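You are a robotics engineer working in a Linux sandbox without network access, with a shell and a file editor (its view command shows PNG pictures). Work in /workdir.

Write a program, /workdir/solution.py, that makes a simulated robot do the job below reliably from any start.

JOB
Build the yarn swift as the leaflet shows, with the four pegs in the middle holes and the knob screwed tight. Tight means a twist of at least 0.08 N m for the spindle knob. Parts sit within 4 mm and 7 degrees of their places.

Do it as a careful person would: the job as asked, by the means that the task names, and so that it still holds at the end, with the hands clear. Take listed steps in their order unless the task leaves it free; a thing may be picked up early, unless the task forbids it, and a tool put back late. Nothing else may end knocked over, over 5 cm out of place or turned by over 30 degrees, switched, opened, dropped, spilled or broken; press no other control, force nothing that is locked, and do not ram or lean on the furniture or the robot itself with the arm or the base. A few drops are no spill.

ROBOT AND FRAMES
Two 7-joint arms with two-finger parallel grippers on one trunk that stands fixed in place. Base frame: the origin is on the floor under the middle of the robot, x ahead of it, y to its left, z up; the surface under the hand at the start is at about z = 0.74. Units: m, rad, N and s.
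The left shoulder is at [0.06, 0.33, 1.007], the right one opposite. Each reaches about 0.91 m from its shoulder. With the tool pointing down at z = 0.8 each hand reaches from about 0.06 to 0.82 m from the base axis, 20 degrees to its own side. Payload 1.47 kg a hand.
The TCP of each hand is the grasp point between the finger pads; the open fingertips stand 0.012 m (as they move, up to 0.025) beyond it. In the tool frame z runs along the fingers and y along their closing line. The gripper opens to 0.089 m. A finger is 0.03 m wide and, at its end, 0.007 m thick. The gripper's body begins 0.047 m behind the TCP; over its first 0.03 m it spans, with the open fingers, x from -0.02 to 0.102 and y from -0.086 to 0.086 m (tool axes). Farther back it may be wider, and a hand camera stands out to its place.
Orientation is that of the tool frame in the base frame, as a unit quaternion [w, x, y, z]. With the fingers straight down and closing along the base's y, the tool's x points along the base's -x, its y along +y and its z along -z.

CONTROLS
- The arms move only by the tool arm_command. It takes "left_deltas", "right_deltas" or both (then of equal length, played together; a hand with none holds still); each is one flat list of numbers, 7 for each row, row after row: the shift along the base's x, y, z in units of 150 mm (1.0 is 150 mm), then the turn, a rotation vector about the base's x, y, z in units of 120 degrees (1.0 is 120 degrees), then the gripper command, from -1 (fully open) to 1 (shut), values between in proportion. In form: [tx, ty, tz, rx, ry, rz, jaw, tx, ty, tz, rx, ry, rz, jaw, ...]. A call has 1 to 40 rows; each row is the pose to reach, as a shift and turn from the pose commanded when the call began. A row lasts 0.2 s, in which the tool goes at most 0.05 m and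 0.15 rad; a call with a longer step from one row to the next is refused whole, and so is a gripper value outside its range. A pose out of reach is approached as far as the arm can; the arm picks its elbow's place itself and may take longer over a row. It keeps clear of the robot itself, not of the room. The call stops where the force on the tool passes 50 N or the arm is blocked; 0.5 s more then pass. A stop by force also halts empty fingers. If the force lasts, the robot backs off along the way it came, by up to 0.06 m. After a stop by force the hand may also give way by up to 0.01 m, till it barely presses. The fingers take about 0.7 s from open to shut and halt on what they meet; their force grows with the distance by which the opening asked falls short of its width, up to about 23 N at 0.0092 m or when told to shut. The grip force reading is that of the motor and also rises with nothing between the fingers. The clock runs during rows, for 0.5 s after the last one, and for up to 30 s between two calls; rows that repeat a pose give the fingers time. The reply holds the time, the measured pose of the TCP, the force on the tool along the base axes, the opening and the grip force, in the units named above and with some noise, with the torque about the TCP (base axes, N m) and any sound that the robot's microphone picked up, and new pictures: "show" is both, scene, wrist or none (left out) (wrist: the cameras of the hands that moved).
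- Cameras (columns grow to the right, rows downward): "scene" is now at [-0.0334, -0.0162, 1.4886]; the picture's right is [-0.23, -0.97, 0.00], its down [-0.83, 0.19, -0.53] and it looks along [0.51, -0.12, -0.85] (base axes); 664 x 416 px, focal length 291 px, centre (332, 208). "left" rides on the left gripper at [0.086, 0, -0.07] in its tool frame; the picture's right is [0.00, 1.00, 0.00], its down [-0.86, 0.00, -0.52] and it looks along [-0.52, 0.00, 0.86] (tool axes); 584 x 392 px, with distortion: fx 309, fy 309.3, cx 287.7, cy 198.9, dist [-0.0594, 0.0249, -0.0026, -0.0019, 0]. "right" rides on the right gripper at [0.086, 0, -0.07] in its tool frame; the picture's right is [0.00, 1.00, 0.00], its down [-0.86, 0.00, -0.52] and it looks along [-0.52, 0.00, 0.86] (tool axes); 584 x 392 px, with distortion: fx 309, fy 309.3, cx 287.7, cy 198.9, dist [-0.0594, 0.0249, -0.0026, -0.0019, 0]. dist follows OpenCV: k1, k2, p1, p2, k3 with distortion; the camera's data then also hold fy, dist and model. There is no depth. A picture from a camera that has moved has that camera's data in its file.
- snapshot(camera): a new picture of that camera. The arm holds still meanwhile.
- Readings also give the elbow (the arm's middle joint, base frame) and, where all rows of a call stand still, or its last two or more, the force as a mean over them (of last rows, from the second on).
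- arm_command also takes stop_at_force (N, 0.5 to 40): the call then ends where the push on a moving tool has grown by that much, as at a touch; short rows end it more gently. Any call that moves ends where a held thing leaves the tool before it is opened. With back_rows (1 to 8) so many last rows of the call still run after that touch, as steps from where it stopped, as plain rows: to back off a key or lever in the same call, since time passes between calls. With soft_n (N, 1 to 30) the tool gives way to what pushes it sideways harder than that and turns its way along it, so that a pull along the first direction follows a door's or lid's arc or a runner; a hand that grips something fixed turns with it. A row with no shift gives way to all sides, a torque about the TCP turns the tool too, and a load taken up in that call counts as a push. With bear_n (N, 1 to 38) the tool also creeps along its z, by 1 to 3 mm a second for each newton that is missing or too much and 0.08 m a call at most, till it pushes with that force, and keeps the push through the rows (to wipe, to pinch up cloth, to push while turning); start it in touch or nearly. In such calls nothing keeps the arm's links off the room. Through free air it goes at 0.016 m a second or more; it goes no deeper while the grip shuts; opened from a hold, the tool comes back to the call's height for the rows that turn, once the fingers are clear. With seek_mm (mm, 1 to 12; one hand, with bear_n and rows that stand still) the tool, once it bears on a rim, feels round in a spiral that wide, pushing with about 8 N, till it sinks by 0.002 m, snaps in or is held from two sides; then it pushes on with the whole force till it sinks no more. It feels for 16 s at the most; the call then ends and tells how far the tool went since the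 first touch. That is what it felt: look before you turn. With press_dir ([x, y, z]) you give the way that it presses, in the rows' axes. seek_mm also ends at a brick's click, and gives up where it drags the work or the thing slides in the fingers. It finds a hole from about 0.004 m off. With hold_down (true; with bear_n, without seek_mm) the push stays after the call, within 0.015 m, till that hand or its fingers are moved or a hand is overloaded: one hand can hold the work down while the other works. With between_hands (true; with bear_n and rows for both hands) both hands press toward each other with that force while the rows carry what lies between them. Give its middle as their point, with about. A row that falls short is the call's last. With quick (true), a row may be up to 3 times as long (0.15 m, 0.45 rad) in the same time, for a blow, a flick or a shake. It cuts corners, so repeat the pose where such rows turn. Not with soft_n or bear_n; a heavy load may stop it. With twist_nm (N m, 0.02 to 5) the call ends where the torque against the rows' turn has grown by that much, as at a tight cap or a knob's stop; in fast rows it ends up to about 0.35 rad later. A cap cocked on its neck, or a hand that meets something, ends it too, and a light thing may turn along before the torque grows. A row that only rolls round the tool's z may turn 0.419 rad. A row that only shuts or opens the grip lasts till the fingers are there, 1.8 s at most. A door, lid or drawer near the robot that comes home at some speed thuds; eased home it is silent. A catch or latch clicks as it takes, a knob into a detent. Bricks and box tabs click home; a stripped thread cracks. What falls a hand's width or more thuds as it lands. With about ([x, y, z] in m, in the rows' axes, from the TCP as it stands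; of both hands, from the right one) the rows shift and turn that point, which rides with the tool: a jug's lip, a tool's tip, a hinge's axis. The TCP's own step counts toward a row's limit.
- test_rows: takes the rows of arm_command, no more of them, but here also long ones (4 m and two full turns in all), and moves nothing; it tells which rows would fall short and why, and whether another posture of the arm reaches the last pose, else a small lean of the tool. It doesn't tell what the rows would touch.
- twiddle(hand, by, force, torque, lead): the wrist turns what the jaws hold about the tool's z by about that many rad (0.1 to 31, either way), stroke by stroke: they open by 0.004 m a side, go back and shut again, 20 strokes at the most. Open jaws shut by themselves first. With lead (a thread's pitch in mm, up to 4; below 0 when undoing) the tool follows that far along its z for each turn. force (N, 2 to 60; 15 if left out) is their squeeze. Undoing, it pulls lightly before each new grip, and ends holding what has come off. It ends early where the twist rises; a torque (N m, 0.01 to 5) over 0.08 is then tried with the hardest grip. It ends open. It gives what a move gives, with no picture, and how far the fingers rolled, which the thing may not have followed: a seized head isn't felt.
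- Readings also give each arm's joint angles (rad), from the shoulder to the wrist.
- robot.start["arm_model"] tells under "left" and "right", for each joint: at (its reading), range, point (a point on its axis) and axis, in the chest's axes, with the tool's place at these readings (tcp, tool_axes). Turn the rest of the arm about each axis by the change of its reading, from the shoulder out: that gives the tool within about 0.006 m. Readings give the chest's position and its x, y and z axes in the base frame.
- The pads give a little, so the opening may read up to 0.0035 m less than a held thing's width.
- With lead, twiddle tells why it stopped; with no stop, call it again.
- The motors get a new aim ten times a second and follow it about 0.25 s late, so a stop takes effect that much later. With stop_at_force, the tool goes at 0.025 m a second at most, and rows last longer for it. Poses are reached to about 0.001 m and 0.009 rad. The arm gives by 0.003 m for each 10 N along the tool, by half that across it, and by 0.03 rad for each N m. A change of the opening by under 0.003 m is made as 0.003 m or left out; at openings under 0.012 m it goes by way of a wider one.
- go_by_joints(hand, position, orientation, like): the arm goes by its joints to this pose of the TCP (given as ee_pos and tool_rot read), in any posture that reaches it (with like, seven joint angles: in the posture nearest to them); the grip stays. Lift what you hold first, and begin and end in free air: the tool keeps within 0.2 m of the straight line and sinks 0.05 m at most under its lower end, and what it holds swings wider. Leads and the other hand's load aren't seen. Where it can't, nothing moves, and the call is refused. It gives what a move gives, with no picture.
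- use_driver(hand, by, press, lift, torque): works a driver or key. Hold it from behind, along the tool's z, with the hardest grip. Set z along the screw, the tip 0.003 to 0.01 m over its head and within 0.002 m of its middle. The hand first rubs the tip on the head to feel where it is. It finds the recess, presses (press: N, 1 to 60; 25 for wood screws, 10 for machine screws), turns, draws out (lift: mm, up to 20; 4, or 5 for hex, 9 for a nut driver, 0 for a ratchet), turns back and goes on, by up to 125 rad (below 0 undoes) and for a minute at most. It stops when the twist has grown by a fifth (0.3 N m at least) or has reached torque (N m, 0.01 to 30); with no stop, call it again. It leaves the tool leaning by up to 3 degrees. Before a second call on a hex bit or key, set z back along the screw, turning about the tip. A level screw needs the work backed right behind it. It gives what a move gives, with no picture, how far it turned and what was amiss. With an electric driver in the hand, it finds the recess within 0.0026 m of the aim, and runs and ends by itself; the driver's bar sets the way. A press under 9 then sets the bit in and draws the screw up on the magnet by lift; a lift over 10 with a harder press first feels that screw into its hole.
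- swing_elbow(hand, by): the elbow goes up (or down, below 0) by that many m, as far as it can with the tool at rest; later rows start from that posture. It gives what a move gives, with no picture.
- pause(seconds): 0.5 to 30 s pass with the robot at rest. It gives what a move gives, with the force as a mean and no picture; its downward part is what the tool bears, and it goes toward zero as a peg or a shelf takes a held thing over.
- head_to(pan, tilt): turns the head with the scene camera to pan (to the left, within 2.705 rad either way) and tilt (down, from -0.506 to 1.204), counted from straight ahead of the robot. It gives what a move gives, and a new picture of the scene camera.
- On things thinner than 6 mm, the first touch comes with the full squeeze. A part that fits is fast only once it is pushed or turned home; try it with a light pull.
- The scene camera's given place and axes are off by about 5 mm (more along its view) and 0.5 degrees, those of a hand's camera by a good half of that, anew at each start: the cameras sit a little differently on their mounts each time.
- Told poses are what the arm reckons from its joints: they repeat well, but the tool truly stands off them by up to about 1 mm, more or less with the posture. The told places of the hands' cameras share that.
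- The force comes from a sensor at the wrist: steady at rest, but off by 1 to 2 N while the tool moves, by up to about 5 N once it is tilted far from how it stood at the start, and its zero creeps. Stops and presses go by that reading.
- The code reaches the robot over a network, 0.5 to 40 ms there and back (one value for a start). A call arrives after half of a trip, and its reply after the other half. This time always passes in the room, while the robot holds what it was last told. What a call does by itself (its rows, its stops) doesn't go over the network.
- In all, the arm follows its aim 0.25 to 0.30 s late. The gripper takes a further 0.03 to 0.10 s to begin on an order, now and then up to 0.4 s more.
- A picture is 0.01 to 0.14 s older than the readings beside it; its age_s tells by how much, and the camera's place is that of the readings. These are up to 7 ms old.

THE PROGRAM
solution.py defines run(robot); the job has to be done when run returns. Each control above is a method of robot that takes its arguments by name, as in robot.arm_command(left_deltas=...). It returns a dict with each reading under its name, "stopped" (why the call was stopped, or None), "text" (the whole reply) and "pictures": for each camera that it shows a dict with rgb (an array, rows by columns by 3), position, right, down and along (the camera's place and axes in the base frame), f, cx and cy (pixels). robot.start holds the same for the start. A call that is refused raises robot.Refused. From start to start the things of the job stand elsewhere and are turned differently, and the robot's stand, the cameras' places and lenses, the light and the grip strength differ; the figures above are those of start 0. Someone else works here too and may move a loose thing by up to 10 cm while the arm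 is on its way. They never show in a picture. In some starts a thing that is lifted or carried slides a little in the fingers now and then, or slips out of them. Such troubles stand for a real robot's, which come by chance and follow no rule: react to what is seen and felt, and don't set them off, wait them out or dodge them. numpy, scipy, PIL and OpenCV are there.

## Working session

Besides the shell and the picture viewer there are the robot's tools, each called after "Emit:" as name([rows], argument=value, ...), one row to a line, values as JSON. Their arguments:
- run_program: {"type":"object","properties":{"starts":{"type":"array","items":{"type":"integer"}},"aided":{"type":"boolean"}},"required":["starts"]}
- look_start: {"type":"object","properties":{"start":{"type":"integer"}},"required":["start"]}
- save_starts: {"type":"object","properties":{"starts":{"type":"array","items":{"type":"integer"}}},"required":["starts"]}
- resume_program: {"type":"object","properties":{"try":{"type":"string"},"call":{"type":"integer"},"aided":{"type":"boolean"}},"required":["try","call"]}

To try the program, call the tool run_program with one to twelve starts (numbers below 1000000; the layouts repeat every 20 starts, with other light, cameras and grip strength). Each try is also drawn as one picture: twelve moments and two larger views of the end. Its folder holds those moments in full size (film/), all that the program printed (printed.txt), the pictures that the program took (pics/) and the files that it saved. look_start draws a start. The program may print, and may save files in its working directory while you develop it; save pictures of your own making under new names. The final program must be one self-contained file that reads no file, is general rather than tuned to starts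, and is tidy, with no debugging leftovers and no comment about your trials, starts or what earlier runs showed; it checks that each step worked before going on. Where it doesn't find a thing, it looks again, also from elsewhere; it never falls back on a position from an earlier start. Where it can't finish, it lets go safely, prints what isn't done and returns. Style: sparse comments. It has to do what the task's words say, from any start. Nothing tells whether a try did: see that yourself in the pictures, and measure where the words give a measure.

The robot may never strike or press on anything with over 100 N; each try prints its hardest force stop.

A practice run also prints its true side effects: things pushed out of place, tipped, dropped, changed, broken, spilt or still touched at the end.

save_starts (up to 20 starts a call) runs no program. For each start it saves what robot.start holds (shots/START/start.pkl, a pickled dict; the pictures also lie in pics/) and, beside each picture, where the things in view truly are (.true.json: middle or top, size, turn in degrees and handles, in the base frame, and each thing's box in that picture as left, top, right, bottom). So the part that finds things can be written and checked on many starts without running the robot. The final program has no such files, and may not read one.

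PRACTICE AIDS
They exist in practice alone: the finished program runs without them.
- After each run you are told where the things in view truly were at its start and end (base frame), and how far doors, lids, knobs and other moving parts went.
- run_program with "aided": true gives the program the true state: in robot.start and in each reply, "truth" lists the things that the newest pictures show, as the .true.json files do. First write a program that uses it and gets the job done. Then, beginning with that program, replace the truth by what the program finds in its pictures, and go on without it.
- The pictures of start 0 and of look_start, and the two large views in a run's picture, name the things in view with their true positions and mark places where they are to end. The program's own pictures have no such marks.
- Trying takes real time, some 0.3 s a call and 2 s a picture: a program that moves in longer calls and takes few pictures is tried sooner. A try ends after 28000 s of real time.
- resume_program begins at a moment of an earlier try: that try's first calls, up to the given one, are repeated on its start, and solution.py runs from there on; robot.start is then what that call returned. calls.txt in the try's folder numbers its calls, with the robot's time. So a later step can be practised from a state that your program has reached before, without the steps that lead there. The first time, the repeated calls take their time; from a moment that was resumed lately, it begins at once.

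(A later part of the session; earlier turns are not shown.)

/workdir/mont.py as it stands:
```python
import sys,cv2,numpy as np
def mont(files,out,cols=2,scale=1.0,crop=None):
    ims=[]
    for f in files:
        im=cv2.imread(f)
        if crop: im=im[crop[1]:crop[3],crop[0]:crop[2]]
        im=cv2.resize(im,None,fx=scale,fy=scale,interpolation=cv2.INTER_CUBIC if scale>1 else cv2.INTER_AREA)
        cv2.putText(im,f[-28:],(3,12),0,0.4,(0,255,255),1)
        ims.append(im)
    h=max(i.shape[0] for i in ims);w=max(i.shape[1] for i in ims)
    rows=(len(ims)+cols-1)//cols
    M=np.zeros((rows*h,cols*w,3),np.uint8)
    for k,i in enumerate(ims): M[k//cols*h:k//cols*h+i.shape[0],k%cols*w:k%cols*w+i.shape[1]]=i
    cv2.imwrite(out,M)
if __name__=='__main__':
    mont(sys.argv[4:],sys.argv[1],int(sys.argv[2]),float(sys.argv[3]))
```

```bash
cd /workdir; tail -qn1 runs/012_start*/log.txt; grep -v "track.* 0\.[789]\| site \|track.* 1.00" runs/012_start0/log.txt | cut -c1-200 | sed -n '20,190p' | grep -v "track \(spindle\|cross\) foot 0"
```

```text
wall 1281 s, cpu 77 s
wall 738 s, cpu 28 s
wall 753 s, cpu 30 s
wall 714 s, cpu 35 s
#30 80s hold spindle foot 0.627 [37.8   0.01 27.22] [ 0.14 -0.08 -0.07]
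#32 84s hold spindle foot 0.863 [38.07 -0.04 27.3 ] [-0.02  0.08 -0.08]
#38 93s step put the cross foot on
#38 93s plan cross foot 0.43 right [ 0.4  -0.29  0.77] -2.734 0.0
#50 113s hold cross foot 0.919 [38.84  0.74 27.24] [-0.    0.08  0.05]
#52 116s hold cross foot 0.919 [39.05  0.95 26.95] [-0.01  0.17 -0.13]
#52 116s miss [-0.47 -0.35 23.7 ] [ 0.1   0.03 -0.24]
#54 118s hold cross foot 0.917 [38.89  0.71 26.79] [-0.03 -0.16  0.06]
#54 118s miss [-0.07  0.32  0.97] [-0.05 -0.26  0.16]
#57 129s lowered 0.355 [ 0.2  0.1 -0.4] True
#61 134s seated cross foot [0.19 0.24 0.19] 0.224 0.017
#61 134s step put the ring on
#61 134s plan ring 0.419 right [ 0.28 -0.36  0.77] -3.142 0.0
#73 153s hold ring 0.895 [-1.11  1.14 27.45] [-0.08  0.01  0.  ]
#75 156s hold ring 0.929 [-1.44  0.7  27.54] [ 0.21 -0.14 -0.  ]
#75 156s miss [-0.17  0.68 25.36] [ 0.14  0.13 -0.1 ]
#77 158s hold ring 0.913 [-1.45  0.59 27.61] [-0.02 -0.11 -0.  ]
#77 158s miss [-0.11 -0.85  0.42] [-0.32 -0.   -0.19]
#79 168s lowered -0.393 [-0.2 -0.1  0.5] True
#83 172s seated ring [-0.41 -0.02 -0.27] 0.184 0.282
#83 172s step put the lower arm on
#83 172s plan lower arm 0.314 left [0.36 0.08 0.77] -3.086 0.001
#95 194s hold lower arm 0.874 [39.01 -0.19 27.19] [ 0.02  0.06 -0.01]
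#97 197s hold lower arm 0.791 [39.33  0.08 27.35] [-0.07 -0.06  0.03]
#97 197s miss [ 0.42 -0.29 26.  ] [-0.33 -0.41  0.26]
#99 199s hold lower arm 0.874 [39.33  0.1  27.78] [-0.07  0.    0.09]
#99 199s miss [ 0.03 -0.16 -0.31] [ 0.12  0.17 -0.17]
#101 206s lowered 0.128 [-0.5 -0.2 -0.1] True
#105 211s seated lower arm [ 0.11 -0.4   0.66] 0.104 -0.426
#105 211s step put the upper arm on
#105 211s plan upper arm 0.372 right [0.37 0.17 0.77] -3.079 0.003
#117 234s hold upper arm 0.941 [39.77  0.82 27.54] [-0.01  0.06  0.24]
#119 237s hold upper arm 0.934 [39.07  0.9  27.26] [-0.03  0.02 -0.05]
#119 237s miss [-0.95  0.3  25.37] [-0.19 -0.01 -0.19]
#121 240s hold upper arm 0.941 [39.44  0.93 27.3 ] [-0.01 -0.07 -0.06]
#121 240s miss [-0.03 -0.11 -0.14] [-0.2   0.03  0.24]
#123 245s lowered 0.664 [-0.3 -0.2  0.3] True
   [118] track spindle foot+2 0.59 [341.  -81.9 739.7] 129.8
#127 250s seated upper arm [-0.28 -0.05  0.21] 0.241 -0.28
#127 250s step put the knob on
#127 250s plan knob 0.424 right [ 0.35 -0.41  0.77] 2.356 0.0
#139 269s hold knob 0.935 [-0.02  0.59 28.9 ] [-0.04  0.05 -0.  ]
#141 273s hold knob 0.935 [-1.22  0.62 28.62] [-0.01  0.07 -0.  ]
#141 273s miss [-1.42  0.39 25.13] [ 0.23 -0.13  0.4 ]
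#143 275s hold knob 0.935 [-1.04  0.72 28.61] [-0.03  0.02  0.  ]
#143 275s miss [ 0.69 -0.57 -0.04] [-0.4  -0.15 -0.26]
#145 278s lowered 8.955 [0.2 0.  0.5] True
#150 285s seated knob [ 0.8  -0.47  7.18] 0.553 73.067
#150 285s step screw the knob tight
#154 294s knob [0.44 0.37 8.01] 129.725 0.896
#165 314s knob [0.46 0.26 7.32] 129.383 0.515
#176 333s knob [0.41 0.21 6.69] 128.207 1.325
#187 351s knob [0.41 0.22 5.99] 127.718 0.344
#198 370s knob [0.34 0.19 5.39] 127.51 0.288
#209 387s knob [ 0.24 -0.    4.67] 127.267 0.371
#215 PRINT screw the knob tight: row 1 steps farther than a row can; nothing moved
#217 400s step screw the knob tight
#220 406s knob [ 0.21 -0.11  4.42] 126.855 0.869
#226 PRINT screw the knob tight: row 1 steps farther than a row can; nothing moved
#228 419s step screw the knob tight
#231 425s knob [0.28 0.04 3.73] 126.721 0.387
#242 444s knob [0.2  0.08 2.94] 126.355 1.268
#253 462s knob [ 0.09 -0.02  2.13] 126.048 0.744
#259 PRINT screw the knob tight: row 1 steps farther than a row can; nothing moved
#261 474s step screw the knob tight
#264 480s knob [ 0.11 -0.03  1.83] 125.667 0.031
#274 494s twist 0.077 [-0.87 -1.93  8.52] [346.9 -79.4 823.2]
#278 498s twist 0.077 [-1.19 -0.12  9.22] [347.3 -79.2 823.1]
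#282 502s twist 0.117 [-1.77 -0.88  9.77] [347.3 -79.1 823.1]
#286 506s twist 0.12 [-1.49 -0.62 10.04] [347.3 -79.2 823.1]
#290 510s twist 0.127 [-1.46 -0.35  9.65] [347.4 -79.2 823. ]
   [227] track spindle foot+4 0.15 [344.1 -82.8 739.1] 125.3
#294 514s seated knob [-0.31 -0.27  0.84] 0.161 -45.0
#294 514s step set a peg
#294 514s plan peg 0.009 right [ 0.47 -0.39  0.83] -2.98 0.001
#305 530s hold peg 0.812 [ 0.29 -0.34 82.77] [ 0.94  0.03 -0.  ]
#307 535s hold peg 0.843 [-0.57 -0.79 82.64] [ 0.07  0.12 -0.  ]
#307 535s miss [-1.01  0.04 24.4 ] [ 0.06  0.2  -0.06]
#309 537s hold peg 0.784 [-0.61 -0.49 82.6 ] [-0.01 -0.02  0.  ]
#309 537s miss [-0.81 -0.42 -0.06] [ 0.09  0.17 -0.04]
#311 544s lowered -0.256 [0.2 0.2 0. ] False
#315 548s seated peg [ 0.39 -0.07 -0.9 ] 0.226 0.018
#315 548s step set a peg
#315 548s plan peg 0.004 right [ 0.48 -0.44  0.83] 2.779 0.0
#326 564s hold peg 0.857 [ 0.21 -0.2  82.19] [ 0.92 -0.89 -0.  ]
#328 567s hold peg 0.834 [-0.67 -0.17 82.12] [ 0.11  0.15 -0.  ]
#328 567s miss [-0.42  0.56 24.94] [0.03 0.58 0.12]
#330 569s hold peg 0.916 [-0.4  -0.32 82.14] [-0.06  0.01  0.  ]
#330 569s miss [-0.41 -0.84 -0.03] [ 0.04 -0.13  0.01]
#332 576s lowered -1.134 [ 0.3 -0.7  0.9] False
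#336 580s seated peg [ 0.25 -0.3  -0.72] 0.158 0.011
#336 580s step set a peg
#336 580s plan peg 0.01 right [ 0.52 -0.38  0.83] -2.976 0.002
   [290] track peg 0.69 [ 523.  -377.8  772.7] 9.4
#347 594s hold peg 0.694 [ 0.33  0.84 82.31] [ 0.43 -0.04 -0.  ]
#349 600s hold peg 0.736 [-0.18  0.35 82.17] [ 0.15 -0.11 -0.  ]
#349 600s miss [-1.83 -0.12 24.53] [0.1  0.21 0.03]
#351 602s hold peg 0.784 [-0.2   0.73 82.13] [-0.04 -0.05  0.  ]
#351 602s miss [ 0.72 -0.64 -0.45] [ 0.03 -0.28 -0.12]
#353 609s lowered -1.257 [ 0.6 -0.1  0.2] False
#357 614s seated peg [-0.84 -0.06 -0.67] 0.183 0.386
#357 614s step set a peg
#357 614s plan peg 0.007 right [ 0.53 -0.43  0.83] 3.045 0.0
#368 629s hold peg 0.855 [ 0.23  0.15 83.15] [ 0.63 -0.48 -0.  ]
#370 633s hold peg 0.912 [-0.09 -0.11 83.1 ] [ 0.14  0.02 -0.  ]
#370 633s miss [-0.56 -0.89 25.37] [ 0.2   0.29 -0.24]
#372 635s hold peg 0.909 [-0.24 -0.19 83.05] [-0.    0.04 -0.  ]
#372 635s miss [ 0.32 -0.69 -0.36] [-0.4  -0.14  0.15]
#374 642s lowered -0.475 [ 0.1 -0.1  0.2] False
   [338] track peg 0.69 [ 246.6 -128.4  779.3] 55.8
#378 646s seated peg [-0.69  0.51 -0.33] 0.271 -0.318
#378 646s step check the swift
#380 649s seated knob [-0.06  0.23  0.13] 0.123 -0.0
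#380 649s seated peg [ 0.08 -0.09 -0.34] 0.077 -0.0
#380 649s seated peg [-0.33 -0.38 -0.58] 0.191 -0.0
   [348] track peg 0.58 [444.6 -32.3 778.3] 41.1
#380 649s seated peg [-0.63 -0.24  0.03] 0.075 -0.0
   [349] track peg 0.08 [ 247.2 -128.4  779.4] 56.1
#382 652s seated peg [-0.06  0.4   0.29] 0.197 0.0
#382 652s inspect 0 -7.68
#394 669s step check the swift
   [370] track spindle foot+9 0.59 [347.2 -80.5 740.2] 122.2
   [371] track lower arm+5 0.54 [346.3 -80.6 778. ] -57.3
   [372] track lower arm+5 0.54 [346.3 -80.6 778. ] -57.3
#396 PRINT check the swift: the swift is not where it was
#396 671s step find the spindle foot
   [373] track spindle foot+9 0.57 [346.9 -80.5 740.1] 122.2
   [374] track lower arm+5 0.51 [346.1 -80.6 777.9] -57.3
   [375] track lower arm+5 0.52 [346.  -80.6 777.8] -57.3
   [376] track spindle foot+9 0.00 [347.  -79.9 739.8] 123.1
   [377] track lower arm+5 0.00 [346.2 -80.1 777.6] -56.4
   [378] track lower arm+5 0.00 [346.2 -80.1 777.6] -56.4
#404 PRINT find the spindle foot: the left arm didn't get there
#404 698s step find the spindle foot
   [379] track spindle foot+9 0.59 [346.3 -79.6 740.2] 123.6
   [380] track lower arm+5 0.52 [345.5 -79.9 778. ] -55.9
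```

```bash
cd /workdir && python3 mont.py v/a.png 2 0.8 runs/012_start0/t371.jpg runs/012_start0/t374.jpg; sed -n '394,404p' runs/012_start0/calls.txt; grep -n "" runs/012_start1/log.txt | grep -A22 "plan spindle" | cut -c1-150 | head -50
```

```text
394 668.6 s arm_command
395 671.3 s arm_command
396 671.3 s snapshot
397 674.6 s arm_command
398 674.6 s snapshot
399 680.7 s arm_command
400 681.7 s head_to
401 687.2 s arm_command
402 687.2 s snapshot
403 692.2 s arm_command
404 698.1 s arm_command
30:#18 48s plan spindle foot 0.041 right [0.59 0.02 0.77] -1.867 0.001
31:   [20] track spindle foot 0.95 [597.   54.1 740. ] 73.0
32:   [21] track cross foot 0.93 [ 542.2 -117.1  740.1] 4.2
33:   [22] track knob 0.00 [ 396.5 -224.7  740.1] 0.0
34:   [23] track knob 0.33 [ 556.7 -337.4  738.8] -0.0
35:   [24] track holder+4 0.93 [ 618.6 -213.7  740.4] 1.3
36:   [25] track spindle foot 0.96 [597.   53.9 740.6] 73.1
37:   [26] track spindle foot 0.82 [596.6  53.3 740.4] 73.1
38:   [27] track spindle foot 0.90 [596.5  53.3 765.4] 73.1
39:#31 77s hold spindle foot 0.896 [39.46 -1.17 26.91] [ 0.05 -0.1   0.19]
40:   !! 32 arm_command ['stopped in row 13 (right hand): the held thing left the tool; the commanded pose is now the measured one']
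41:#32 PRINT lay the spindle foot: the spindle foot slipped out of the fingers
42:#34 83s step find the spindle foot
43:   [28] track spindle foot 0.93 [503.5  -0.3 740.6] 2.0
44:#38 92s step lay the spindle foot
45:#38 92s site 0 0.504 -0.0 1.987 0.039 0.048 0.02 0.326 2.343
46:#38 92s site 21835 0.5 -0.03 0.0 0.036 0.054 -0.006 0.963 3.185
47:#38 92s site 25000 0.49 0.01 150.0 0.035 0.073 0.034 0.986 3.075
48:#38 92s site 24228 0.5 0.0 170.0 0.039 0.065 0.021 1.0 3.008
49:   [29] track spindle foot 0.96 [504.1   1.1 739.6] 2.0
50:   [30] track ring 0.97 [406.6 146.1 737.9] -0.0
51:   [31] track lower arm 0.97 [539.4 224.5 739.2] 2.5
52:   [32] track upper arm 0.96 [522.3 341.7 739.6] 15.5
```

View /workdir/v/a.png

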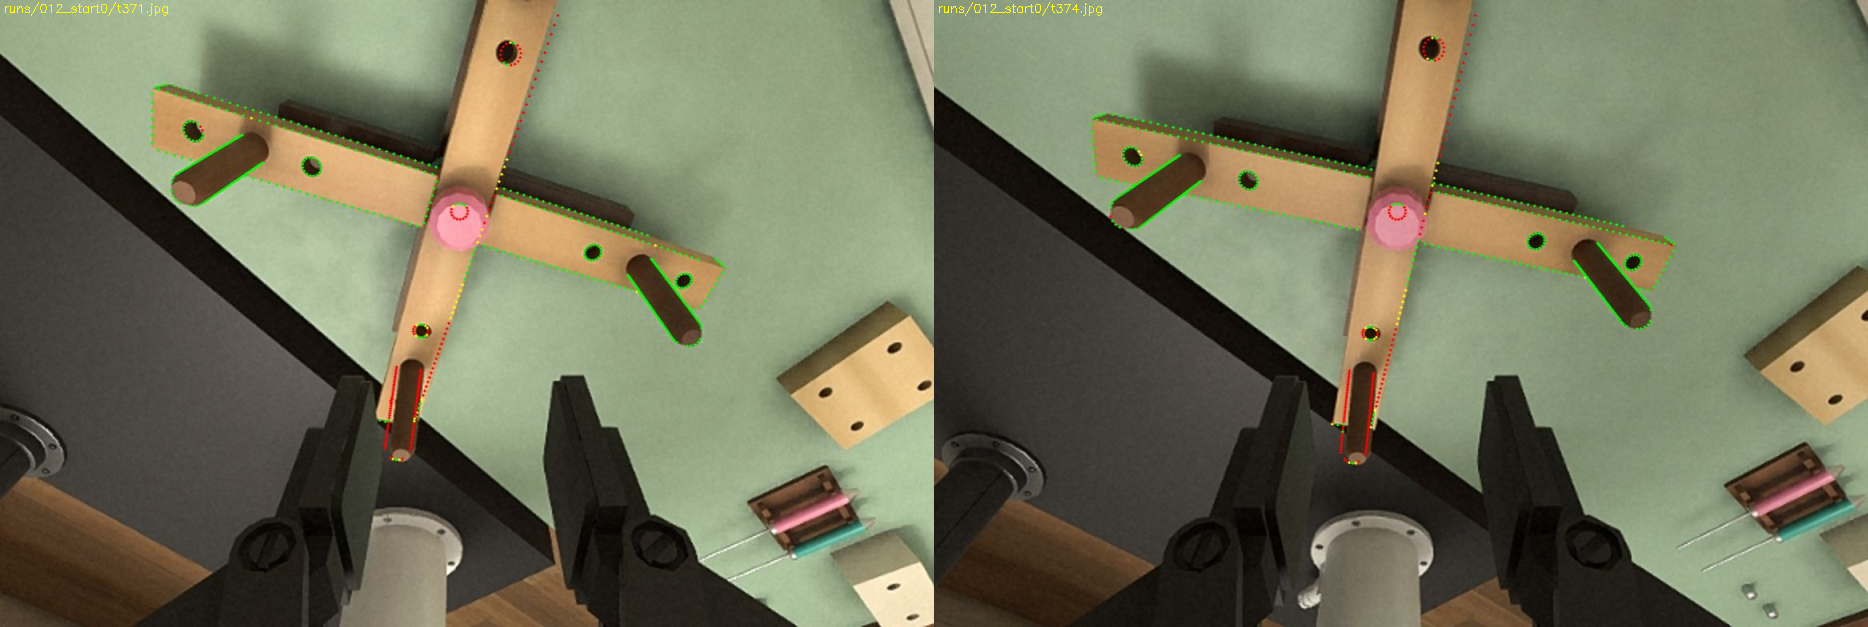

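```bash
cd /workdir; wc -l src/*.py dbg.py; cat mk.sh; cat src/a_geom.py src/b_shapes.py src/c_fit.py
```

```text
   73 src/a_geom.py
  139 src/b_shapes.py
  149 src/c_fit.py
  104 src/d_find.py
  151 src/e_hand.py
   69 src/f_room.py
  185 src/g_scene.py
  174 src/h_plan.py
  471 src/i_job.py
   83 dbg.py
 1598 total
cd /workdir; cat src/[a-z]_*.py > solution.py; [ "$1" = final ] || cat dbg.py $1 >> solution.py; python3 -m py_compile solution.py
"""Builds the yarn swift: crossed feet, spacer ring, crossed arms, knob, and a peg in each middle hole."""
from collections import namedtuple

import cv2
import numpy as np
from scipy.spatial.transform import Rotation

TABLE = 0.74
UP = np.array([0.0, 0.0, 1.0])
DOWN = np.diag([-1.0, 1.0, -1.0])


# ---------------------------------------------------------------- geometry

def turn(vector):
    return cv2.Rodrigues(np.asarray(vector, float))[0]


def turn_vector(matrix):
    return Rotation.from_matrix(matrix).as_rotvec()


def pose(place, rotation=None):
    T = np.eye(4)
    T[:3, 3] = place
    if rotation is not None:
        T[:3, :3] = rotation
    return T


def flat(x, y, z, yaw=0.0):
    return pose([x, y, z], turn(UP * yaw))


def downward(x, y, z, yaw):
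    return pose([x, y, z], turn(UP * yaw) @ DOWN)


def inverse(T):
    return np.linalg.inv(T)


def apply(T, points):
    return np.asarray(points, float) @ T[:3, :3].T + T[:3, 3]


def shifted(T, shift):
    return pose(T[:3, 3] + shift, T[:3, :3])


def at_height(T, z):
    return shifted(T, UP * (z - T[2, 3]))


def yaw_of(T):
    return np.arctan2(-T[0, 1], T[1, 1])


def lean_of(T):
    return np.arccos(np.clip(abs(T[2, 2]), 0, 1))


def wrap(angle, period=2 * np.pi):
    return (angle + period / 2) % period - period / 2


def unit(v):
    return v / np.maximum(np.linalg.norm(v, axis=-1, keepdims=True), 1e-12)


def apart(A, B):
    return np.linalg.norm(A[:2, 3] - B[:2, 3])


# ---------------------------------------------------------------- shapes

CREASE, OUTLINE, HOLE = 0, 1, 2


class Shape:
    """Edges to look for in pictures, and solids that hide them. The origin is the middle of the underside."""

    def __init__(self):
        self.rows, self.boxes, self.drums, self.flanks = [], [], [], []

    def edge(self, point, along, face_a, face_b, depth_a=1.0, depth_b=1.0, kind=0):
        self.rows.append(np.r_[point, along, face_a, face_b, depth_a, depth_b, kind])

    def line(self, a, b, *faces):
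        a, b = np.array(a, float), np.array(b, float)
        count = max(2, int(np.linalg.norm(b - a) / 0.004))
        for t in (np.arange(count) + 0.75) / (count + 0.5):
            self.edge(a + (b - a) * t, unit(b - a), *faces)

    def circle(self, x, z, radius, face_a, face_b, kind):
        count = int(np.clip(radius * 3200, 16, 56))
        for angle in np.arange(count) * 2 * np.pi / count:
            out = np.array([np.cos(angle), np.sin(angle), 0])
            self.edge([x, 0, z] + out * radius, np.cross(UP, out),
                      out * face_a[0] + UP * face_a[1], out * face_b[0] + UP * face_b[1], kind=kind)

    def hole(self, x, z, radius, facing=1):
        self.circle(x, z, radius, (0, facing), (0, facing), HOLE)
        return self

    def turned(self, profile):
        """A round body from its (radius, z) profile, bottom to top."""
        profile = np.array(profile, float)
        steps = unit(np.diff(profile, axis=0))
        normals = [(0, -1)] + [(s[1], -s[0]) for s in steps] + [(0, 1)]
        for i, (radius, z) in enumerate(profile):
            self.circle(0, z, radius, normals[i], normals[i + 1], OUTLINE)
        for (r0, z0), (r1, z1) in zip(profile, profile[1:]):
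            self.drums.append((z0, z1, min(r0, r1)))
            if z1 - z0 > 0.005:
                self.flanks.append((r0, z0, r1, z1))
        return self

    def block(self, x0, x1, width, z0, z1):
        self.boxes.append((np.array([x0, -width / 2, z0]), np.array([x1, width / 2, z1])))

    def edges(self, eye):
        """Points, tangents and kinds of the edges that face a camera at eye."""
        rows = np.array(self.rows)
        sight = eye - rows[:, :3]
        square = (sight ** 2).sum(1)
        seen = [(sight * rows[:, 6 + 3 * i:9 + 3 * i]).sum(1) * rows[:, 12 + i] / square for i in (0, 1)]
        thin = [(s > -0.001) & (s < 0.011) for s in seen]
        outline = (seen[0] > 0) != (seen[1] > 0)
        keep = (np.maximum(*seen) > 0) & (outline | (rows[:, 14] != OUTLINE))
        keep &= (rows[:, 14] != CREASE) | ~(thin[0] | thin[1])
        points, tangents = [rows[keep, :3]], [rows[keep, 3:6]]
        kinds = [np.where(outline, OUTLINE, rows[:, 14])[keep]]
        reach, bearing = np.hypot(*eye[:2]), np.arctan2(eye[1], eye[0])
        for r0, z0, r1, z1 in self.flanks:
            cosine = (r0 + (r1 - r0) * (eye[2] - z0) / (z1 - z0)) / max(reach, 1e-6)
            if abs(cosine) < 0.95:
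                count = max(3, int((z1 - z0) / 0.002))
                t = ((np.arange(count) + 0.5) / count)[:, None]
                for angle in (bearing - np.arccos(cosine), bearing + np.arccos(cosine)):
                    out = np.array([np.cos(angle), np.sin(angle), 0])
                    a, b = out * r0 + UP * z0, out * r1 + UP * z1
                    points.append(a + (b - a) * t)
                    tangents.append(np.tile(unit(b - a), (count, 1)))
                    kinds.append(np.full(count, OUTLINE))
        return np.vstack(points), np.vstack(tangents), np.concatenate(kinds)

    def hulls(self):
        """The corners of each convex solid."""
        ring = np.array([[np.cos(a), np.sin(a), 0] for a in np.arange(12) * np.pi / 6])
        hulls = [np.array(np.meshgrid(*zip(low, high))).reshape(3, -1).T for low, high in self.boxes]
        return hulls + [np.vstack([ring * r + UP * z0, ring * r + UP * z1]) for z0, z1, r in self.drums]

    def hides(self, points, eye, grow):
        """Which points lie behind the solids, grown by a margin."""
        ray = eye - points
        ray = np.where(np.abs(ray) < 1e-9, 1e-9, ray)
        hidden = np.zeros(len(points), bool)
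        for low, high in self.boxes:
            a, b = (low - grow - points) / ray, (high + grow - points) / ray
            hidden |= np.maximum(np.minimum(a, b).max(1), 0) < np.minimum(np.maximum(a, b).min(1), 1)
        for z0, z1, radius in self.drums:
            a, b = (z0 - grow - points[:, 2]) / ray[:, 2], (z1 + grow - points[:, 2]) / ray[:, 2]
            first, last = np.maximum(np.minimum(a, b), 0), np.minimum(np.maximum(a, b), 1)
            t = np.clip(-(points[:, :2] * ray[:, :2]).sum(1) / (ray[:, :2] ** 2).sum(1), first, last)
            near = np.linalg.norm(points[:, :2] + ray[:, :2] * t[:, None], axis=1)
            hidden |= (first < last) & (near < radius + grow)
        return hidden


def plank(length, width, height, notch=0.0, notch_up=True, holes=(), bore=0.0):
    """A bar with a half-lap notch in its middle."""
    shape = Shape()
    X, Y, Z = np.eye(3)
    l, w, n, half = length / 2, width / 2, notch / 2, height / 2
    cut, whole, way = (height, 0.0, Z) if notch_up else (0.0, height, -Z)
    for s in (-1, 1):
        shape.block(*sorted((s * n, s * l)), width, 0, height)
        shape.line([-l, s * w, whole], [l, s * w, whole], -way, s * Y, width, height)
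        for z, face in ((cut, way), (whole, -way)):
            shape.line([s * l, -w, z], [s * l, w, z], face, s * X, length, height)
        for t in (-1, 1):
            shape.line([s * n, t * w, cut], [s * l, t * w, cut], way, t * Y, width, height)
            shape.line([s * l, t * w, 0], [s * l, t * w, height], s * X, t * Y, width, length)
        if notch:
            shape.line([s * n, -w, cut], [s * n, w, cut], way, -s * X, length, half)
            shape.line([-n, s * w, half], [n, s * w, half], way, s * Y, width, half)
    shape.block(-n - 0.001, n + 0.001, width, *sorted((whole, half)))
    for x, radius in holes:
        shape.hole(x, height, radius)
    if bore:
        shape.hole(0, half if notch_up else height, bore)
    return shape


FOOT, ARM = (0.22, 0.036, 0.018), (0.32, 0.030, 0.016)
RING_HEIGHT, KNOB_HEIGHT, PEG_LENGTH, TENON, SPINDLE = 0.020, 0.022, 0.090, 0.015, 0.064
HOLDER, HOLDER_PITCH, MIDDLE_HOLE = (0.096, 0.096, 0.022), 0.056, 0.11
ARM_HOLES = [(s * x, 0.00475) for x in (0.08, MIDDLE_HOLE, 0.14) for s in (-1, 1)]
SHAPES = {
    'spindle foot': plank(*FOOT, notch=0.0392).hole(0, SPINDLE, 0.003),
    'cross foot': plank(*FOOT, notch=0.0392, notch_up=False, bore=0.00455),
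    'ring': Shape().turned([(0.0213, 0), (0.023, 0.0018), (0.023, 0.0182), (0.0213, RING_HEIGHT)]).hole(0, 0.0195, 0.0047),
    'lower arm': plank(*ARM, notch=0.0326, holes=ARM_HOLES, bore=0.0045),
    'upper arm': plank(*ARM, notch=0.0326, notch_up=False, holes=ARM_HOLES, bore=0.0045),
    'knob': Shape().turned([(0.009, 0), (0.015, 0.005), (0.015, 0.018), (0.011, KNOB_HEIGHT)]),
    'holder': plank(*HOLDER),
    'peg': Shape().turned([(0.0034, 0), (0.0043, 0.0015), (0.0043, TENON - 1e-5), (0.0079, TENON),
                           (0.0068, 0.085), (0.0045, PEG_LENGTH)]),
}
SHAPES['spindle foot'].drums.append((0.009, SPINDLE, 0.004))


# ---------------------------------------------------------------- cameras and edge fitting

class Body:
    def __init__(self, shape, T, name=''):
        self.shape, self.T, self.name = shape, T, name


def part(name, T):
    return Body(SHAPES[name], T, name)


class View:
    """A picture with its camera. mount is the camera's shared correction; fingers hide part of the picture."""

    def __init__(self, picture, mount, fingers=()):
        self.rgb = np.asarray(picture['rgb'])
        u, _, v = np.linalg.svd(np.array([picture['right'], picture['down'], picture['along']], float).T)
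        self.told, self.mount, self.fingers = pose(picture['position'], u @ v), mount, list(fingers)
        self.focal = np.array([picture['f'], picture.get('fy', picture['f'])], float)
        self.centre = np.array([picture['cx'], picture['cy']], float)
        self.dist = np.array(picture.get('dist', np.zeros(5)), float)
        self.size = np.array(self.rgb.shape[1::-1])
        self.smooth = cv2.GaussianBlur(self.rgb.astype(np.float32), (0, 0), 0.7)
        self.tones = self.smooth @ np.float32([[0.33, 1.4, -0.5], [0.33, -1.4, -0.5], [0.33, 0, 1.0]])

    @property
    def T(self):
        return self.told @ self.mount.T

    def project(self, points):
        local = apply(inverse(self.T), points)
        depth = np.maximum(local[..., 2], 1e-3)
        x, y = local[..., 0] / depth, local[..., 1] / depth
        k1, k2, p1, p2, k3 = self.dist
        r = np.minimum(x * x + y * y, 2.0)
        radial = 1 + r * (k1 + r * (k2 + r * k3))
        bent = np.stack([x * radial + 2 * p1 * x * y + p2 * (r + 2 * np.minimum(x * x, 2)),
                         y * radial + 2 * p2 * x * y + p1 * (r + 2 * np.minimum(y * y, 2))], -1)
        return np.clip(bent * self.focal + self.centre, -2e4, 2e4)

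    def inside(self, pixels, margin=0):
        return ((pixels >= margin) & (pixels <= self.size - 1 - margin)).all(-1)

    def silhouettes(self, bodies, grow=0):
        mask = np.zeros(self.rgb.shape[:2], np.uint8)
        for body in bodies:
            for hull in body.shape.hulls():
                cv2.fillConvexPoly(mask, cv2.convexHull(np.int32(self.project(apply(body.T, hull)).round())), 1)
        return cv2.dilate(mask, np.ones((2 * grow + 1, 2 * grow + 1), np.uint8)) > 0

    def edges(self, body, others):
        """The body's visible edge points, with their pixels and picture normals."""
        eye = self.T[:3, 3]
        points, tangents, kinds = body.shape.edges(apply(inverse(body.T), eye))
        points, tangents = apply(body.T, points), tangents @ body.T[:3, :3].T
        pixels = self.project(points)
        along = self.project(points + tangents * 1e-4) - pixels
        keep = self.inside(pixels, 5)
        for other in {body, *others, *self.fingers}:
            back, test = inverse(other.T), keep & (kinds != HOLE) if other is body else keep
            grow = -0.0003 if other is body else 0.0005
            keep[test] = ~other.shape.hides(apply(back, points[test]), apply(back, eye), grow)
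        along = unit(along[keep])
        return points[keep], pixels[keep], np.stack([-along[:, 1], along[:, 0]], 1)

    def search(self, pixels, normals, reach):
        """Offset along each normal to the picture's edge, and that edge's contrast."""
        steps = np.arange(-reach - 1.5, reach + 1.6, 0.5)
        along = normals[:, ::-1] * [1, -1]
        profile = 0
        for side in (-1.0, 0.0, 1.0):
            grid = np.float32((pixels + along * side)[:, None] + normals[:, None] * steps[:, None])
            profile = profile + cv2.remap(self.tones, grid, None, cv2.INTER_CUBIC, borderMode=cv2.BORDER_REPLICATE) / 3
        slope = np.linalg.norm(profile[:, 4:] - profile[:, :-4], axis=2)
        left, middle, right, steps = slope[:, :-2], slope[:, 1:-1], slope[:, 2:], steps[3:-3]
        merit = np.where((middle >= left) & (middle > right), middle, 0) / (1 + (steps / reach) ** 2)
        i, best = np.arange(len(pixels)), merit.argmax(1)
        left, middle, right = left[i, best], middle[i, best], right[i, best]
        offset = steps[best] + 0.25 * np.clip((right - left) / np.maximum(2 * middle - left - right, 1e-6), -1, 1)
        return offset, np.where(merit[i, best] > 0, middle, 0)

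    def measure(self, body, others, reach):
        """Per edge point: its place, how its pixel moves with it, offset to the picture's edge, weight."""
        points, pixels, normals = self.edges(body, others)
        if len(points) == 0:
            return np.zeros((0, 3)), np.zeros((0, 3)), np.zeros(0), np.zeros(0)
        offset, contrast = self.search(pixels, normals, reach)
        slope = np.stack([((self.project(points + e * 1e-5) - pixels) * normals).sum(1) / 1e-5 for e in np.eye(3)], 1)
        return points, slope, offset, np.clip((contrast - 5) / 25, 0, 1)


class Group:
    """Bodies that move as one; spread tells how far they may shift along and turn about the frame's axes."""

    def __init__(self, bodies, spread, frame=None):
        self.bodies, self.spread = list(bodies), np.array(spread, float)
        self.frame = pose(bodies[0].T[:3, 3]) if frame is None else frame

    def move(self, motion):
        self.frame = motion @ self.frame
        for body in self.bodies:
            body.T = motion @ body.T


def leverage(frame, points, slope):
    return np.hstack([slope @ frame[:3, :3], np.cross(points - frame[:3, 3], slope) @ frame[:3, :3]])


def fit(views, groups, others=(), reaches=(6, 4, 2.5, 2, 2), mount_spread=None):
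    """Moves the groups, and with mount_spread the camera's mount, till the edges lie on those of the pictures."""
    bodies = [body for group in groups for body in group.bodies] + list(others)
    spread = np.concatenate([group.spread for group in groups] + [np.zeros(6) if mount_spread is None else mount_spread])
    moved = np.zeros(len(spread))
    for reach in reaches:
        rows, offsets, weights = [], [], []
        for view in views:
            for g, group in enumerate(groups):
                for body in group.bodies:
                    points, slope, offset, weight = view.measure(body, bodies, reach)
                    J = np.zeros((len(points), len(spread)))
                    J[:, 6 * g:6 * g + 6] = leverage(group.frame, points, slope)
                    J[:, -6:] = -leverage(view.T, points, slope)
                    rows.append(J * spread)
                    offsets.append(offset)
                    weights.append(weight)
        J, offset, weight = np.vstack(rows), np.concatenate(offsets), np.concatenate(weights)
        step = np.zeros(len(spread))
        for scale in np.geomspace(reach, max(0.5, reach / 5), 6):
            w = weight / (1 + ((offset - J @ step) / scale) ** 2) ** 2
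            step = np.linalg.solve(J.T @ (J * w[:, None]) + np.eye(len(spread)), J.T @ (w * offset) - moved)
        moved += step
        changes = [pose(d[:3], turn(d[3:])) for d in (step * spread).reshape(-1, 6)]
        for group, change in zip(groups, changes):
            group.move(group.frame @ change @ inverse(group.frame))
        if mount_spread is not None:
            views[0].mount.T = views[0].mount.T @ changes[-1]


def agreement(view, bodies, others=()):
    """The share of edge points that lie on edges of the picture, in the level direction that is borne out worst."""
    measured = [view.measure(body, [*bodies, *others], 2.5) for body in bodies]
    slope, offset, weight = (np.concatenate([m[i] for m in measured]) for i in (1, 2, 3))
    found = (np.abs(offset) < np.maximum(1.2, 0.0007 * np.linalg.norm(slope, axis=1))) & (weight > 0.04)
    level = unit(slope[:, :2])
    headings = yaw_of(bodies[0].T) + np.array([0, np.pi / 2])
    shares = (level @ np.array([np.cos(headings), np.sin(headings)])) ** 2
    return float((found @ shares / (shares.sum(0) + 1.5)).min())
```

```bash
cd /workdir; cat src/d_find.py src/e_hand.py
```

```text
# ---------------------------------------------------------------- finding things by colour and outline

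CELL = 0.0025
GRID_X, GRID_Y = np.meshgrid(np.arange(0.05, 1.05, CELL), np.arange(-0.85, 0.75, CELL), indexing='ij')
CORNER = np.array([GRID_X[0, 0], GRID_Y[0, 0]])
# colour, length, width (0 for a disc) and the height at which the outline is sought
LOOKS = {
    'spindle foot': ('dark', 0.22, 0.036, 0.010), 'cross foot': ('dark', 0.22, 0.036, 0.010),
    'lower arm': ('light', 0.32, 0.030, 0.009), 'upper arm': ('light', 0.32, 0.030, 0.009),
    'ring': ('teal', 0.046, 0, 0.010), 'knob': ('pink', 0.030, 0, 0.011),
    'holder': ('holder', 0.096, 0.096, 0.014), 'peg': ('dark', 0.086, 0.014, 0.008),
}


def cell_of(points):
    index = np.int32(((np.asarray(points)[..., :2] - CORNER) / CELL).round())
    return np.clip(index[..., 0], 0, GRID_X.shape[0] - 1), np.clip(index[..., 1], 0, GRID_X.shape[1] - 1)


def ramp(value, zero, one):
    return np.clip((value - zero) / (one - zero), 0, 1)


def colours(view):
    """How much each pixel looks like each material, judged against the table's green."""
    if not hasattr(view, 'colours'):
        log = np.log(view.smooth + 8)
        red, blue, light = log[..., 0] - log[..., 1], log[..., 2] - log[..., 1], log.mean(2)
        green = (red < -0.02) & (red > -0.3) & (blue < -0.04) & (blue > -0.4) & (light > 3.9)
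        if green.mean() > 0.01:
            red, blue = red - np.median(red[green]), blue - np.median(blue[green])
        glare = ramp(view.smooth[..., 1], 235, 252)
        table = ramp(np.hypot(red, blue), 0.13, 0.07) * (light > 3.3)
        small = [cv2.resize(np.float32(a), None, fx=0.125, fy=0.125, interpolation=cv2.INTER_AREA) for a in (table * light, table)]
        total, count = (cv2.GaussianBlur(a, (0, 0), 5) + 1e-3 * a.mean() + 1e-9 for a in small)
        light = light - cv2.resize(total / count, tuple(view.size))
        wood = ramp(red, 0.14, 0.26) * ramp(blue, 0.14, 0.06)
        pale = ramp(light - 1.2 * (blue + 0.17), -0.5, -0.15)
        view.colours = {'table': table, 'glare': glare, 'light': wood * pale, 'dark': wood * (1 - pale),
                        'holder': wood * (0.6 + 0.4 * pale) * ramp(blue, -0.03, -0.10),
                        'teal': ramp(red, -0.15, -0.32), 'pink': ramp(red, 0.2, 0.35) * ramp(blue, 0.10, 0.2)}
    return view.colours


def from_above(view, images, z, window=np.s_[:, :]):
    """Picture-sized images, laid onto the level plane at z."""
    x, y = GRID_X[window], GRID_Y[window]
    pixels = np.float32(view.project(np.dstack([x, y, np.full(x.shape, z)])))
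    return [cv2.remap(np.float32(image), pixels, None, cv2.INTER_LINEAR) for image in images]


def stencil(length, width, yaw):
    """Weights for the inside of an outline and for a band round it."""
    half = int((np.hypot(length, width) / 2 + 0.03) / CELL)
    x, y = np.mgrid[-half:half + 1, -half:half + 1] * CELL
    along = np.abs(x * np.cos(yaw) + y * np.sin(yaw)) - length / 2
    out = np.maximum(along, np.abs(y * np.cos(yaw) - x * np.sin(yaw)) - width / 2) if width else np.hypot(x, y) - length / 2
    weight = 1 + 2.0 * (along > -0.02) * (length > 2 * width > 0)
    inner, band = ramp(out, 0.002, -0.004) * weight, ramp(out, 0.002, 0.008) * (out < 0.018) * weight
    return np.float32(inner / inner.sum()), np.float32(band / band.sum())


def candidates(view, name, known=(), near=None, radius=0.18, z=TABLE, count=3):
    """Likely (score, pose) of a part lying at height z, best first; known bodies are left out of the picture."""
    colour, length, width, height = LOOKS[name]
    window = np.s_[:, :]
    if near is not None:
        span = radius + length / 2 + 0.03
        (i0, i1), (j0, j1) = cell_of([near[:2] - span, near[:2] + span])
        window = np.s_[i0:i1 + 1, j0:j1 + 1]
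    seen = ~view.silhouettes([*known, *view.fingers], 1)
    own, table = colours(view)[colour], colours(view)['table']
    inner, outer = from_above(view, [seen * (1.5 * own - 0.5), seen * (0.3 + 0.7 * table - 1.3 * own)], z + height, window)
    yaws = np.arange(0, np.pi / 2 if length == width else np.pi, 0.05 if length > 0.1 else 0.08) if width else [0.0]
    best, best_yaw = np.full(inner.shape, -9.0), np.zeros(inner.shape)
    for yaw in yaws:
        fill, band = (cv2.filter2D(image, -1, kernel, borderType=cv2.BORDER_CONSTANT)
                      for image, kernel in zip((inner, outer), stencil(length, width, yaw)))
        score = np.minimum(fill, (fill + band) / 2)
        best_yaw[score > best] = yaw
        best = np.maximum(best, score)
    x, y, found = GRID_X[window], GRID_Y[window], []
    if near is not None:
        best[np.hypot(x - near[0], y - near[1]) > radius] = -9
    for _ in range(count):
        at = np.unravel_index(best.argmax(), best.shape)
        if best[at] < 0.3:
            break
        T = flat(x[at], y[at], z, best_yaw[at])
        found.append((float(best[at]), T))
        local = apply(inverse(T), np.dstack([x, y, 0 * x]))
        best[(np.abs(local[..., 0]) < length * 0.7) & (np.abs(local[..., 1]) < (width or length) * 0.8)] = -9
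    return found


def notch_shows(view, body):
    """How sharply the brightness changes along a bar's top, round the ends of its notch."""
    height = body.shape.boxes[0][1][2]
    x, y = np.meshgrid(np.arange(-0.036, 0.0361, 0.001), np.linspace(-0.010, 0.010, 9))
    pixels = np.float32(view.project(apply(body.T, np.dstack([x, y, np.full(x.shape, height)]))))
    light = np.log(cv2.remap(view.tones[..., 0].copy(), pixels, None, cv2.INTER_LINEAR) + 8).mean(0)
    return float(np.abs(light[4:] - light[:-4])[np.abs(x[0, 2:-2]) > 0.012].mean())


# ---------------------------------------------------------------- arms

def finger_reach(opening):
    """How far the fingertips stand beyond the TCP."""
    return 0.025 - 0.013 * (opening / 0.089) ** 3


def fingers_at(opening):
    """The solids of the fingers, as they hide things from the hand's camera."""
    shape, half, tip = Shape(), opening / 2, finger_reach(opening)
    for s in (-1, 1):
        for x, inner, outer, z0, z1 in ((0.0165, 0.0, 0.008, tip - 0.045, tip),
                                        (0.0105, 0.0, 0.014, tip - 0.060, tip - 0.007),
                                        (0.0190, 0.002, 0.040, tip - 0.085, tip - 0.044)):
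            y0, y1 = sorted((s * (half + inner), s * (half + outer)))
            shape.boxes.append((np.array([-x, y0, z0]), np.array([x, y1, z1])))
    return shape


def gripper_points(opening):
    """Points on the outside of the gripper, its camera and the wrist, in the tool frame."""
    half, tip = opening / 2, finger_reach(opening)
    side = [(half, tip), (half + 0.007, tip), (half + 0.013, tip - 0.008), (half + 0.014, -0.01),
            (half + 0.026, -0.025), (0.05 + half * 0.4, -0.035), (0.068 + half * 0.4, -0.047)]
    points = [(x, s * y, z) for y, z in side for s in (-1, 1) for x in (-0.015, -0.005, 0.005, 0.015)]
    points += [(x, y, -0.047) for x in np.arange(-0.02, 0.021, 0.01) for y in np.arange(-0.04, 0.041, 0.01)]
    points += [(x, y, -0.047) for x in np.linspace(0.03, 0.102, 8) for y in (-0.02, -0.007, 0.007, 0.02)]
    points += [(0.108, y, z) for y in (-0.02, 0.02) for z in (-0.07, -0.1)]
    points += [(r * np.cos(a), r * np.sin(a), z) for r, z in ((0.04, -0.077), (0.052, -0.11), (0.06, -0.16), (0.07, -0.22))
               for a in np.arange(20) * np.pi / 10]
    return np.array(points)


class Hand:
    def __init__(self, robot, side):
        self.robot, self.side = robot, side
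        self.sign = 1 if side == 'left' else -1
        self.model = {key: np.array(value) for key, value in robot.start['arm_model'][side].items()}
        self.chest = pose(robot.start['chest position'], np.array(robot.start['chest axes']).T)
        self.shoulder = apply(self.chest, self.model['point'][0])
        self.rest = downward(0.30, self.sign * 0.48, 1.03, np.pi)
        self.mount = Body(None, np.eye(4))
        self.calibrated, self.held, self.hold = False, None, None
        self.note(robot.start)
        self.jaw = float(np.clip(1 - 2 * self.opening / 0.0888, -1, 1))

    def note(self, reply):
        self.reply = reply
        w, x, y, z = reply[self.side + '_tool_rot']
        self.T = pose(reply[self.side + '_ee_pos'], Rotation.from_quat([x, y, z, w]).as_matrix())
        self.joints = np.array(reply[self.side + '_joint angles'])
        self.opening = reply[self.side + '_opening']
        self.force = np.array(reply.get(self.side + '_mean force', reply[self.side + '_contact_force']))
        if self.held:
            self.held.T = self.T @ self.hold
        return reply

    def forward(self, joints):
        """The tool's pose and its Jacobian at these joint angles."""
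        T, axes, points = self.chest, [], []
        for angle, axis, point in zip(joints - self.model['at'], self.model['axis'], self.model['point']):
            axes.append(T[:3, :3] @ axis)
            points.append(apply(T, point))
            T = T @ pose(point, turn(axis * angle)) @ pose(-point)
        T = T @ pose(self.model['tcp'], self.model['tool_axes'].T)
        return T, np.hstack([np.cross(axes, T[:3, 3] - points), axes]).T

    def bearing(self, T):
        return np.arctan2(T[1, 3] - self.shoulder[1], T[0, 3] - self.shoulder[0])

    def wrist(self, T):
        """The last joint's turn, about the vertical, with the elbow up."""
        return wrap(yaw_of(T) - self.bearing(T) - np.pi)

    def slack(self, T):
        """How far a pose lies inside the arm's reach, in m; below 0 it is out of reach."""
        flange = T[:3, 3] - 0.247 * T[:3, 2] - self.shoulder
        out = np.hypot(*flange[:2])
        span = np.hypot(out - 0.076 * abs(T[2, 2]), flange[2] - 0.076 * (T[:2, 2] @ flange[:2]) / out)
        return min(0.648 - span, out - 0.17, 0.2 * (2.8 - 0.8 * lean_of(T) - abs(self.wrist(T))))

    def posture(self, T):
        """Joint angles for a pose with the elbow up, or None."""
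        joints = np.array([-self.sign * self.bearing(T), 0, 0, 2.0, 0, 1.1, self.sign * self.wrist(T)])
        for _ in range(40):
            now, J = self.forward(joints)
            miss = np.r_[T[:3, 3] - now[:3, 3], turn_vector(T[:3, :3] @ now[:3, :3].T)]
            if np.abs(miss).max() < 3e-4:
                low, high = self.model['range'].T
                return joints if ((joints > low + 0.05) & (joints < high - 0.05)).all() else None
            J[:, 2] = 0
            joints = joints + np.clip(J.T @ np.linalg.solve(J @ J.T + 1e-4 * np.eye(6), miss), -0.4, 0.4)
        return None

    def line(self, start, end, step):
        """Poses from start to end, turning the way that keeps the wrist off its stop."""
        swing = wrap(self.bearing(end) - self.bearing(start)) + self.wrist(end) - self.wrist(start)
        lean = turn_vector(start[:3, :3].T @ turn(-UP * swing) @ end[:3, :3])
        shift = end[:3, 3] - start[:3, 3]
        count = int(max(np.linalg.norm(shift) / step, (abs(swing) + np.linalg.norm(lean)) / 0.14)) + 1
        return [pose(start[:3, 3] + shift * t, turn(UP * swing * t) @ start[:3, :3] @ turn(lean * t))
                for t in np.arange(1, count + 1) / count]

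    def follow(self, poses, **options):
        """Plays the poses as rows; tells whether a call was stopped."""
        while poses:
            count = 1
            while count < min(len(poses), 40) and np.trace(poses[count][:3, :3] @ self.T[:3, :3].T) > -0.9:
                count += 1
            rows = [np.r_[(T[:3, 3] - self.T[:3, 3]) / 0.15,
                          turn_vector(T[:3, :3] @ self.T[:3, :3].T) / np.radians(120), self.jaw] for T in poses[:count]]
            self.note(self.robot.arm_command(**{self.side + '_deltas': np.concatenate(rows).tolist()}, **options))
            if self.reply['stopped']:
                return True
            poses = poses[count:]
        return False

    def move(self, *targets, step=0.04, rest=1, **options):
        poses = [self.T]
        for target in targets:
            poses += self.line(poses[-1], target, step)
        return self.follow(poses[1:] + poses[-1:] * rest, **options)

    def grip(self, opening):
        self.jaw = float(np.clip(1 - 2 * opening / 0.089, -1, 1))
        self.move(rest=2)

    def twist(self):
        """The torque on the resting tool about the vertical."""
        return np.mean([self.note(self.robot.pause(seconds=0.5))[self.side + '_ft_torque'][2] for _ in range(3)])

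    def twisted(self):
        return max(abs(self.joints[2]), abs(self.joints[4])) > 0.6

    def look(self):
        picture = self.robot.snapshot(camera=self.side)['pictures'][self.side]
        return View(picture, self.mount, [Body(fingers_at(self.opening), self.T)])

    def straighten(self, T):
        """Goes to a pose in free air, in the posture with the elbow up."""
        joints = self.posture(T)
        if joints is None:
            return
        x, y, z, w = Rotation.from_matrix(T[:3, :3]).as_quat().tolist()
        try:
            self.note(self.robot.go_by_joints(hand=self.side, position=T[:3, 3].tolist(), orientation=[w, x, y, z],
                                              like=joints.tolist()))
        except self.robot.Refused:
            self.note(self.robot.swing_elbow(hand=self.side, by=0.3))
```

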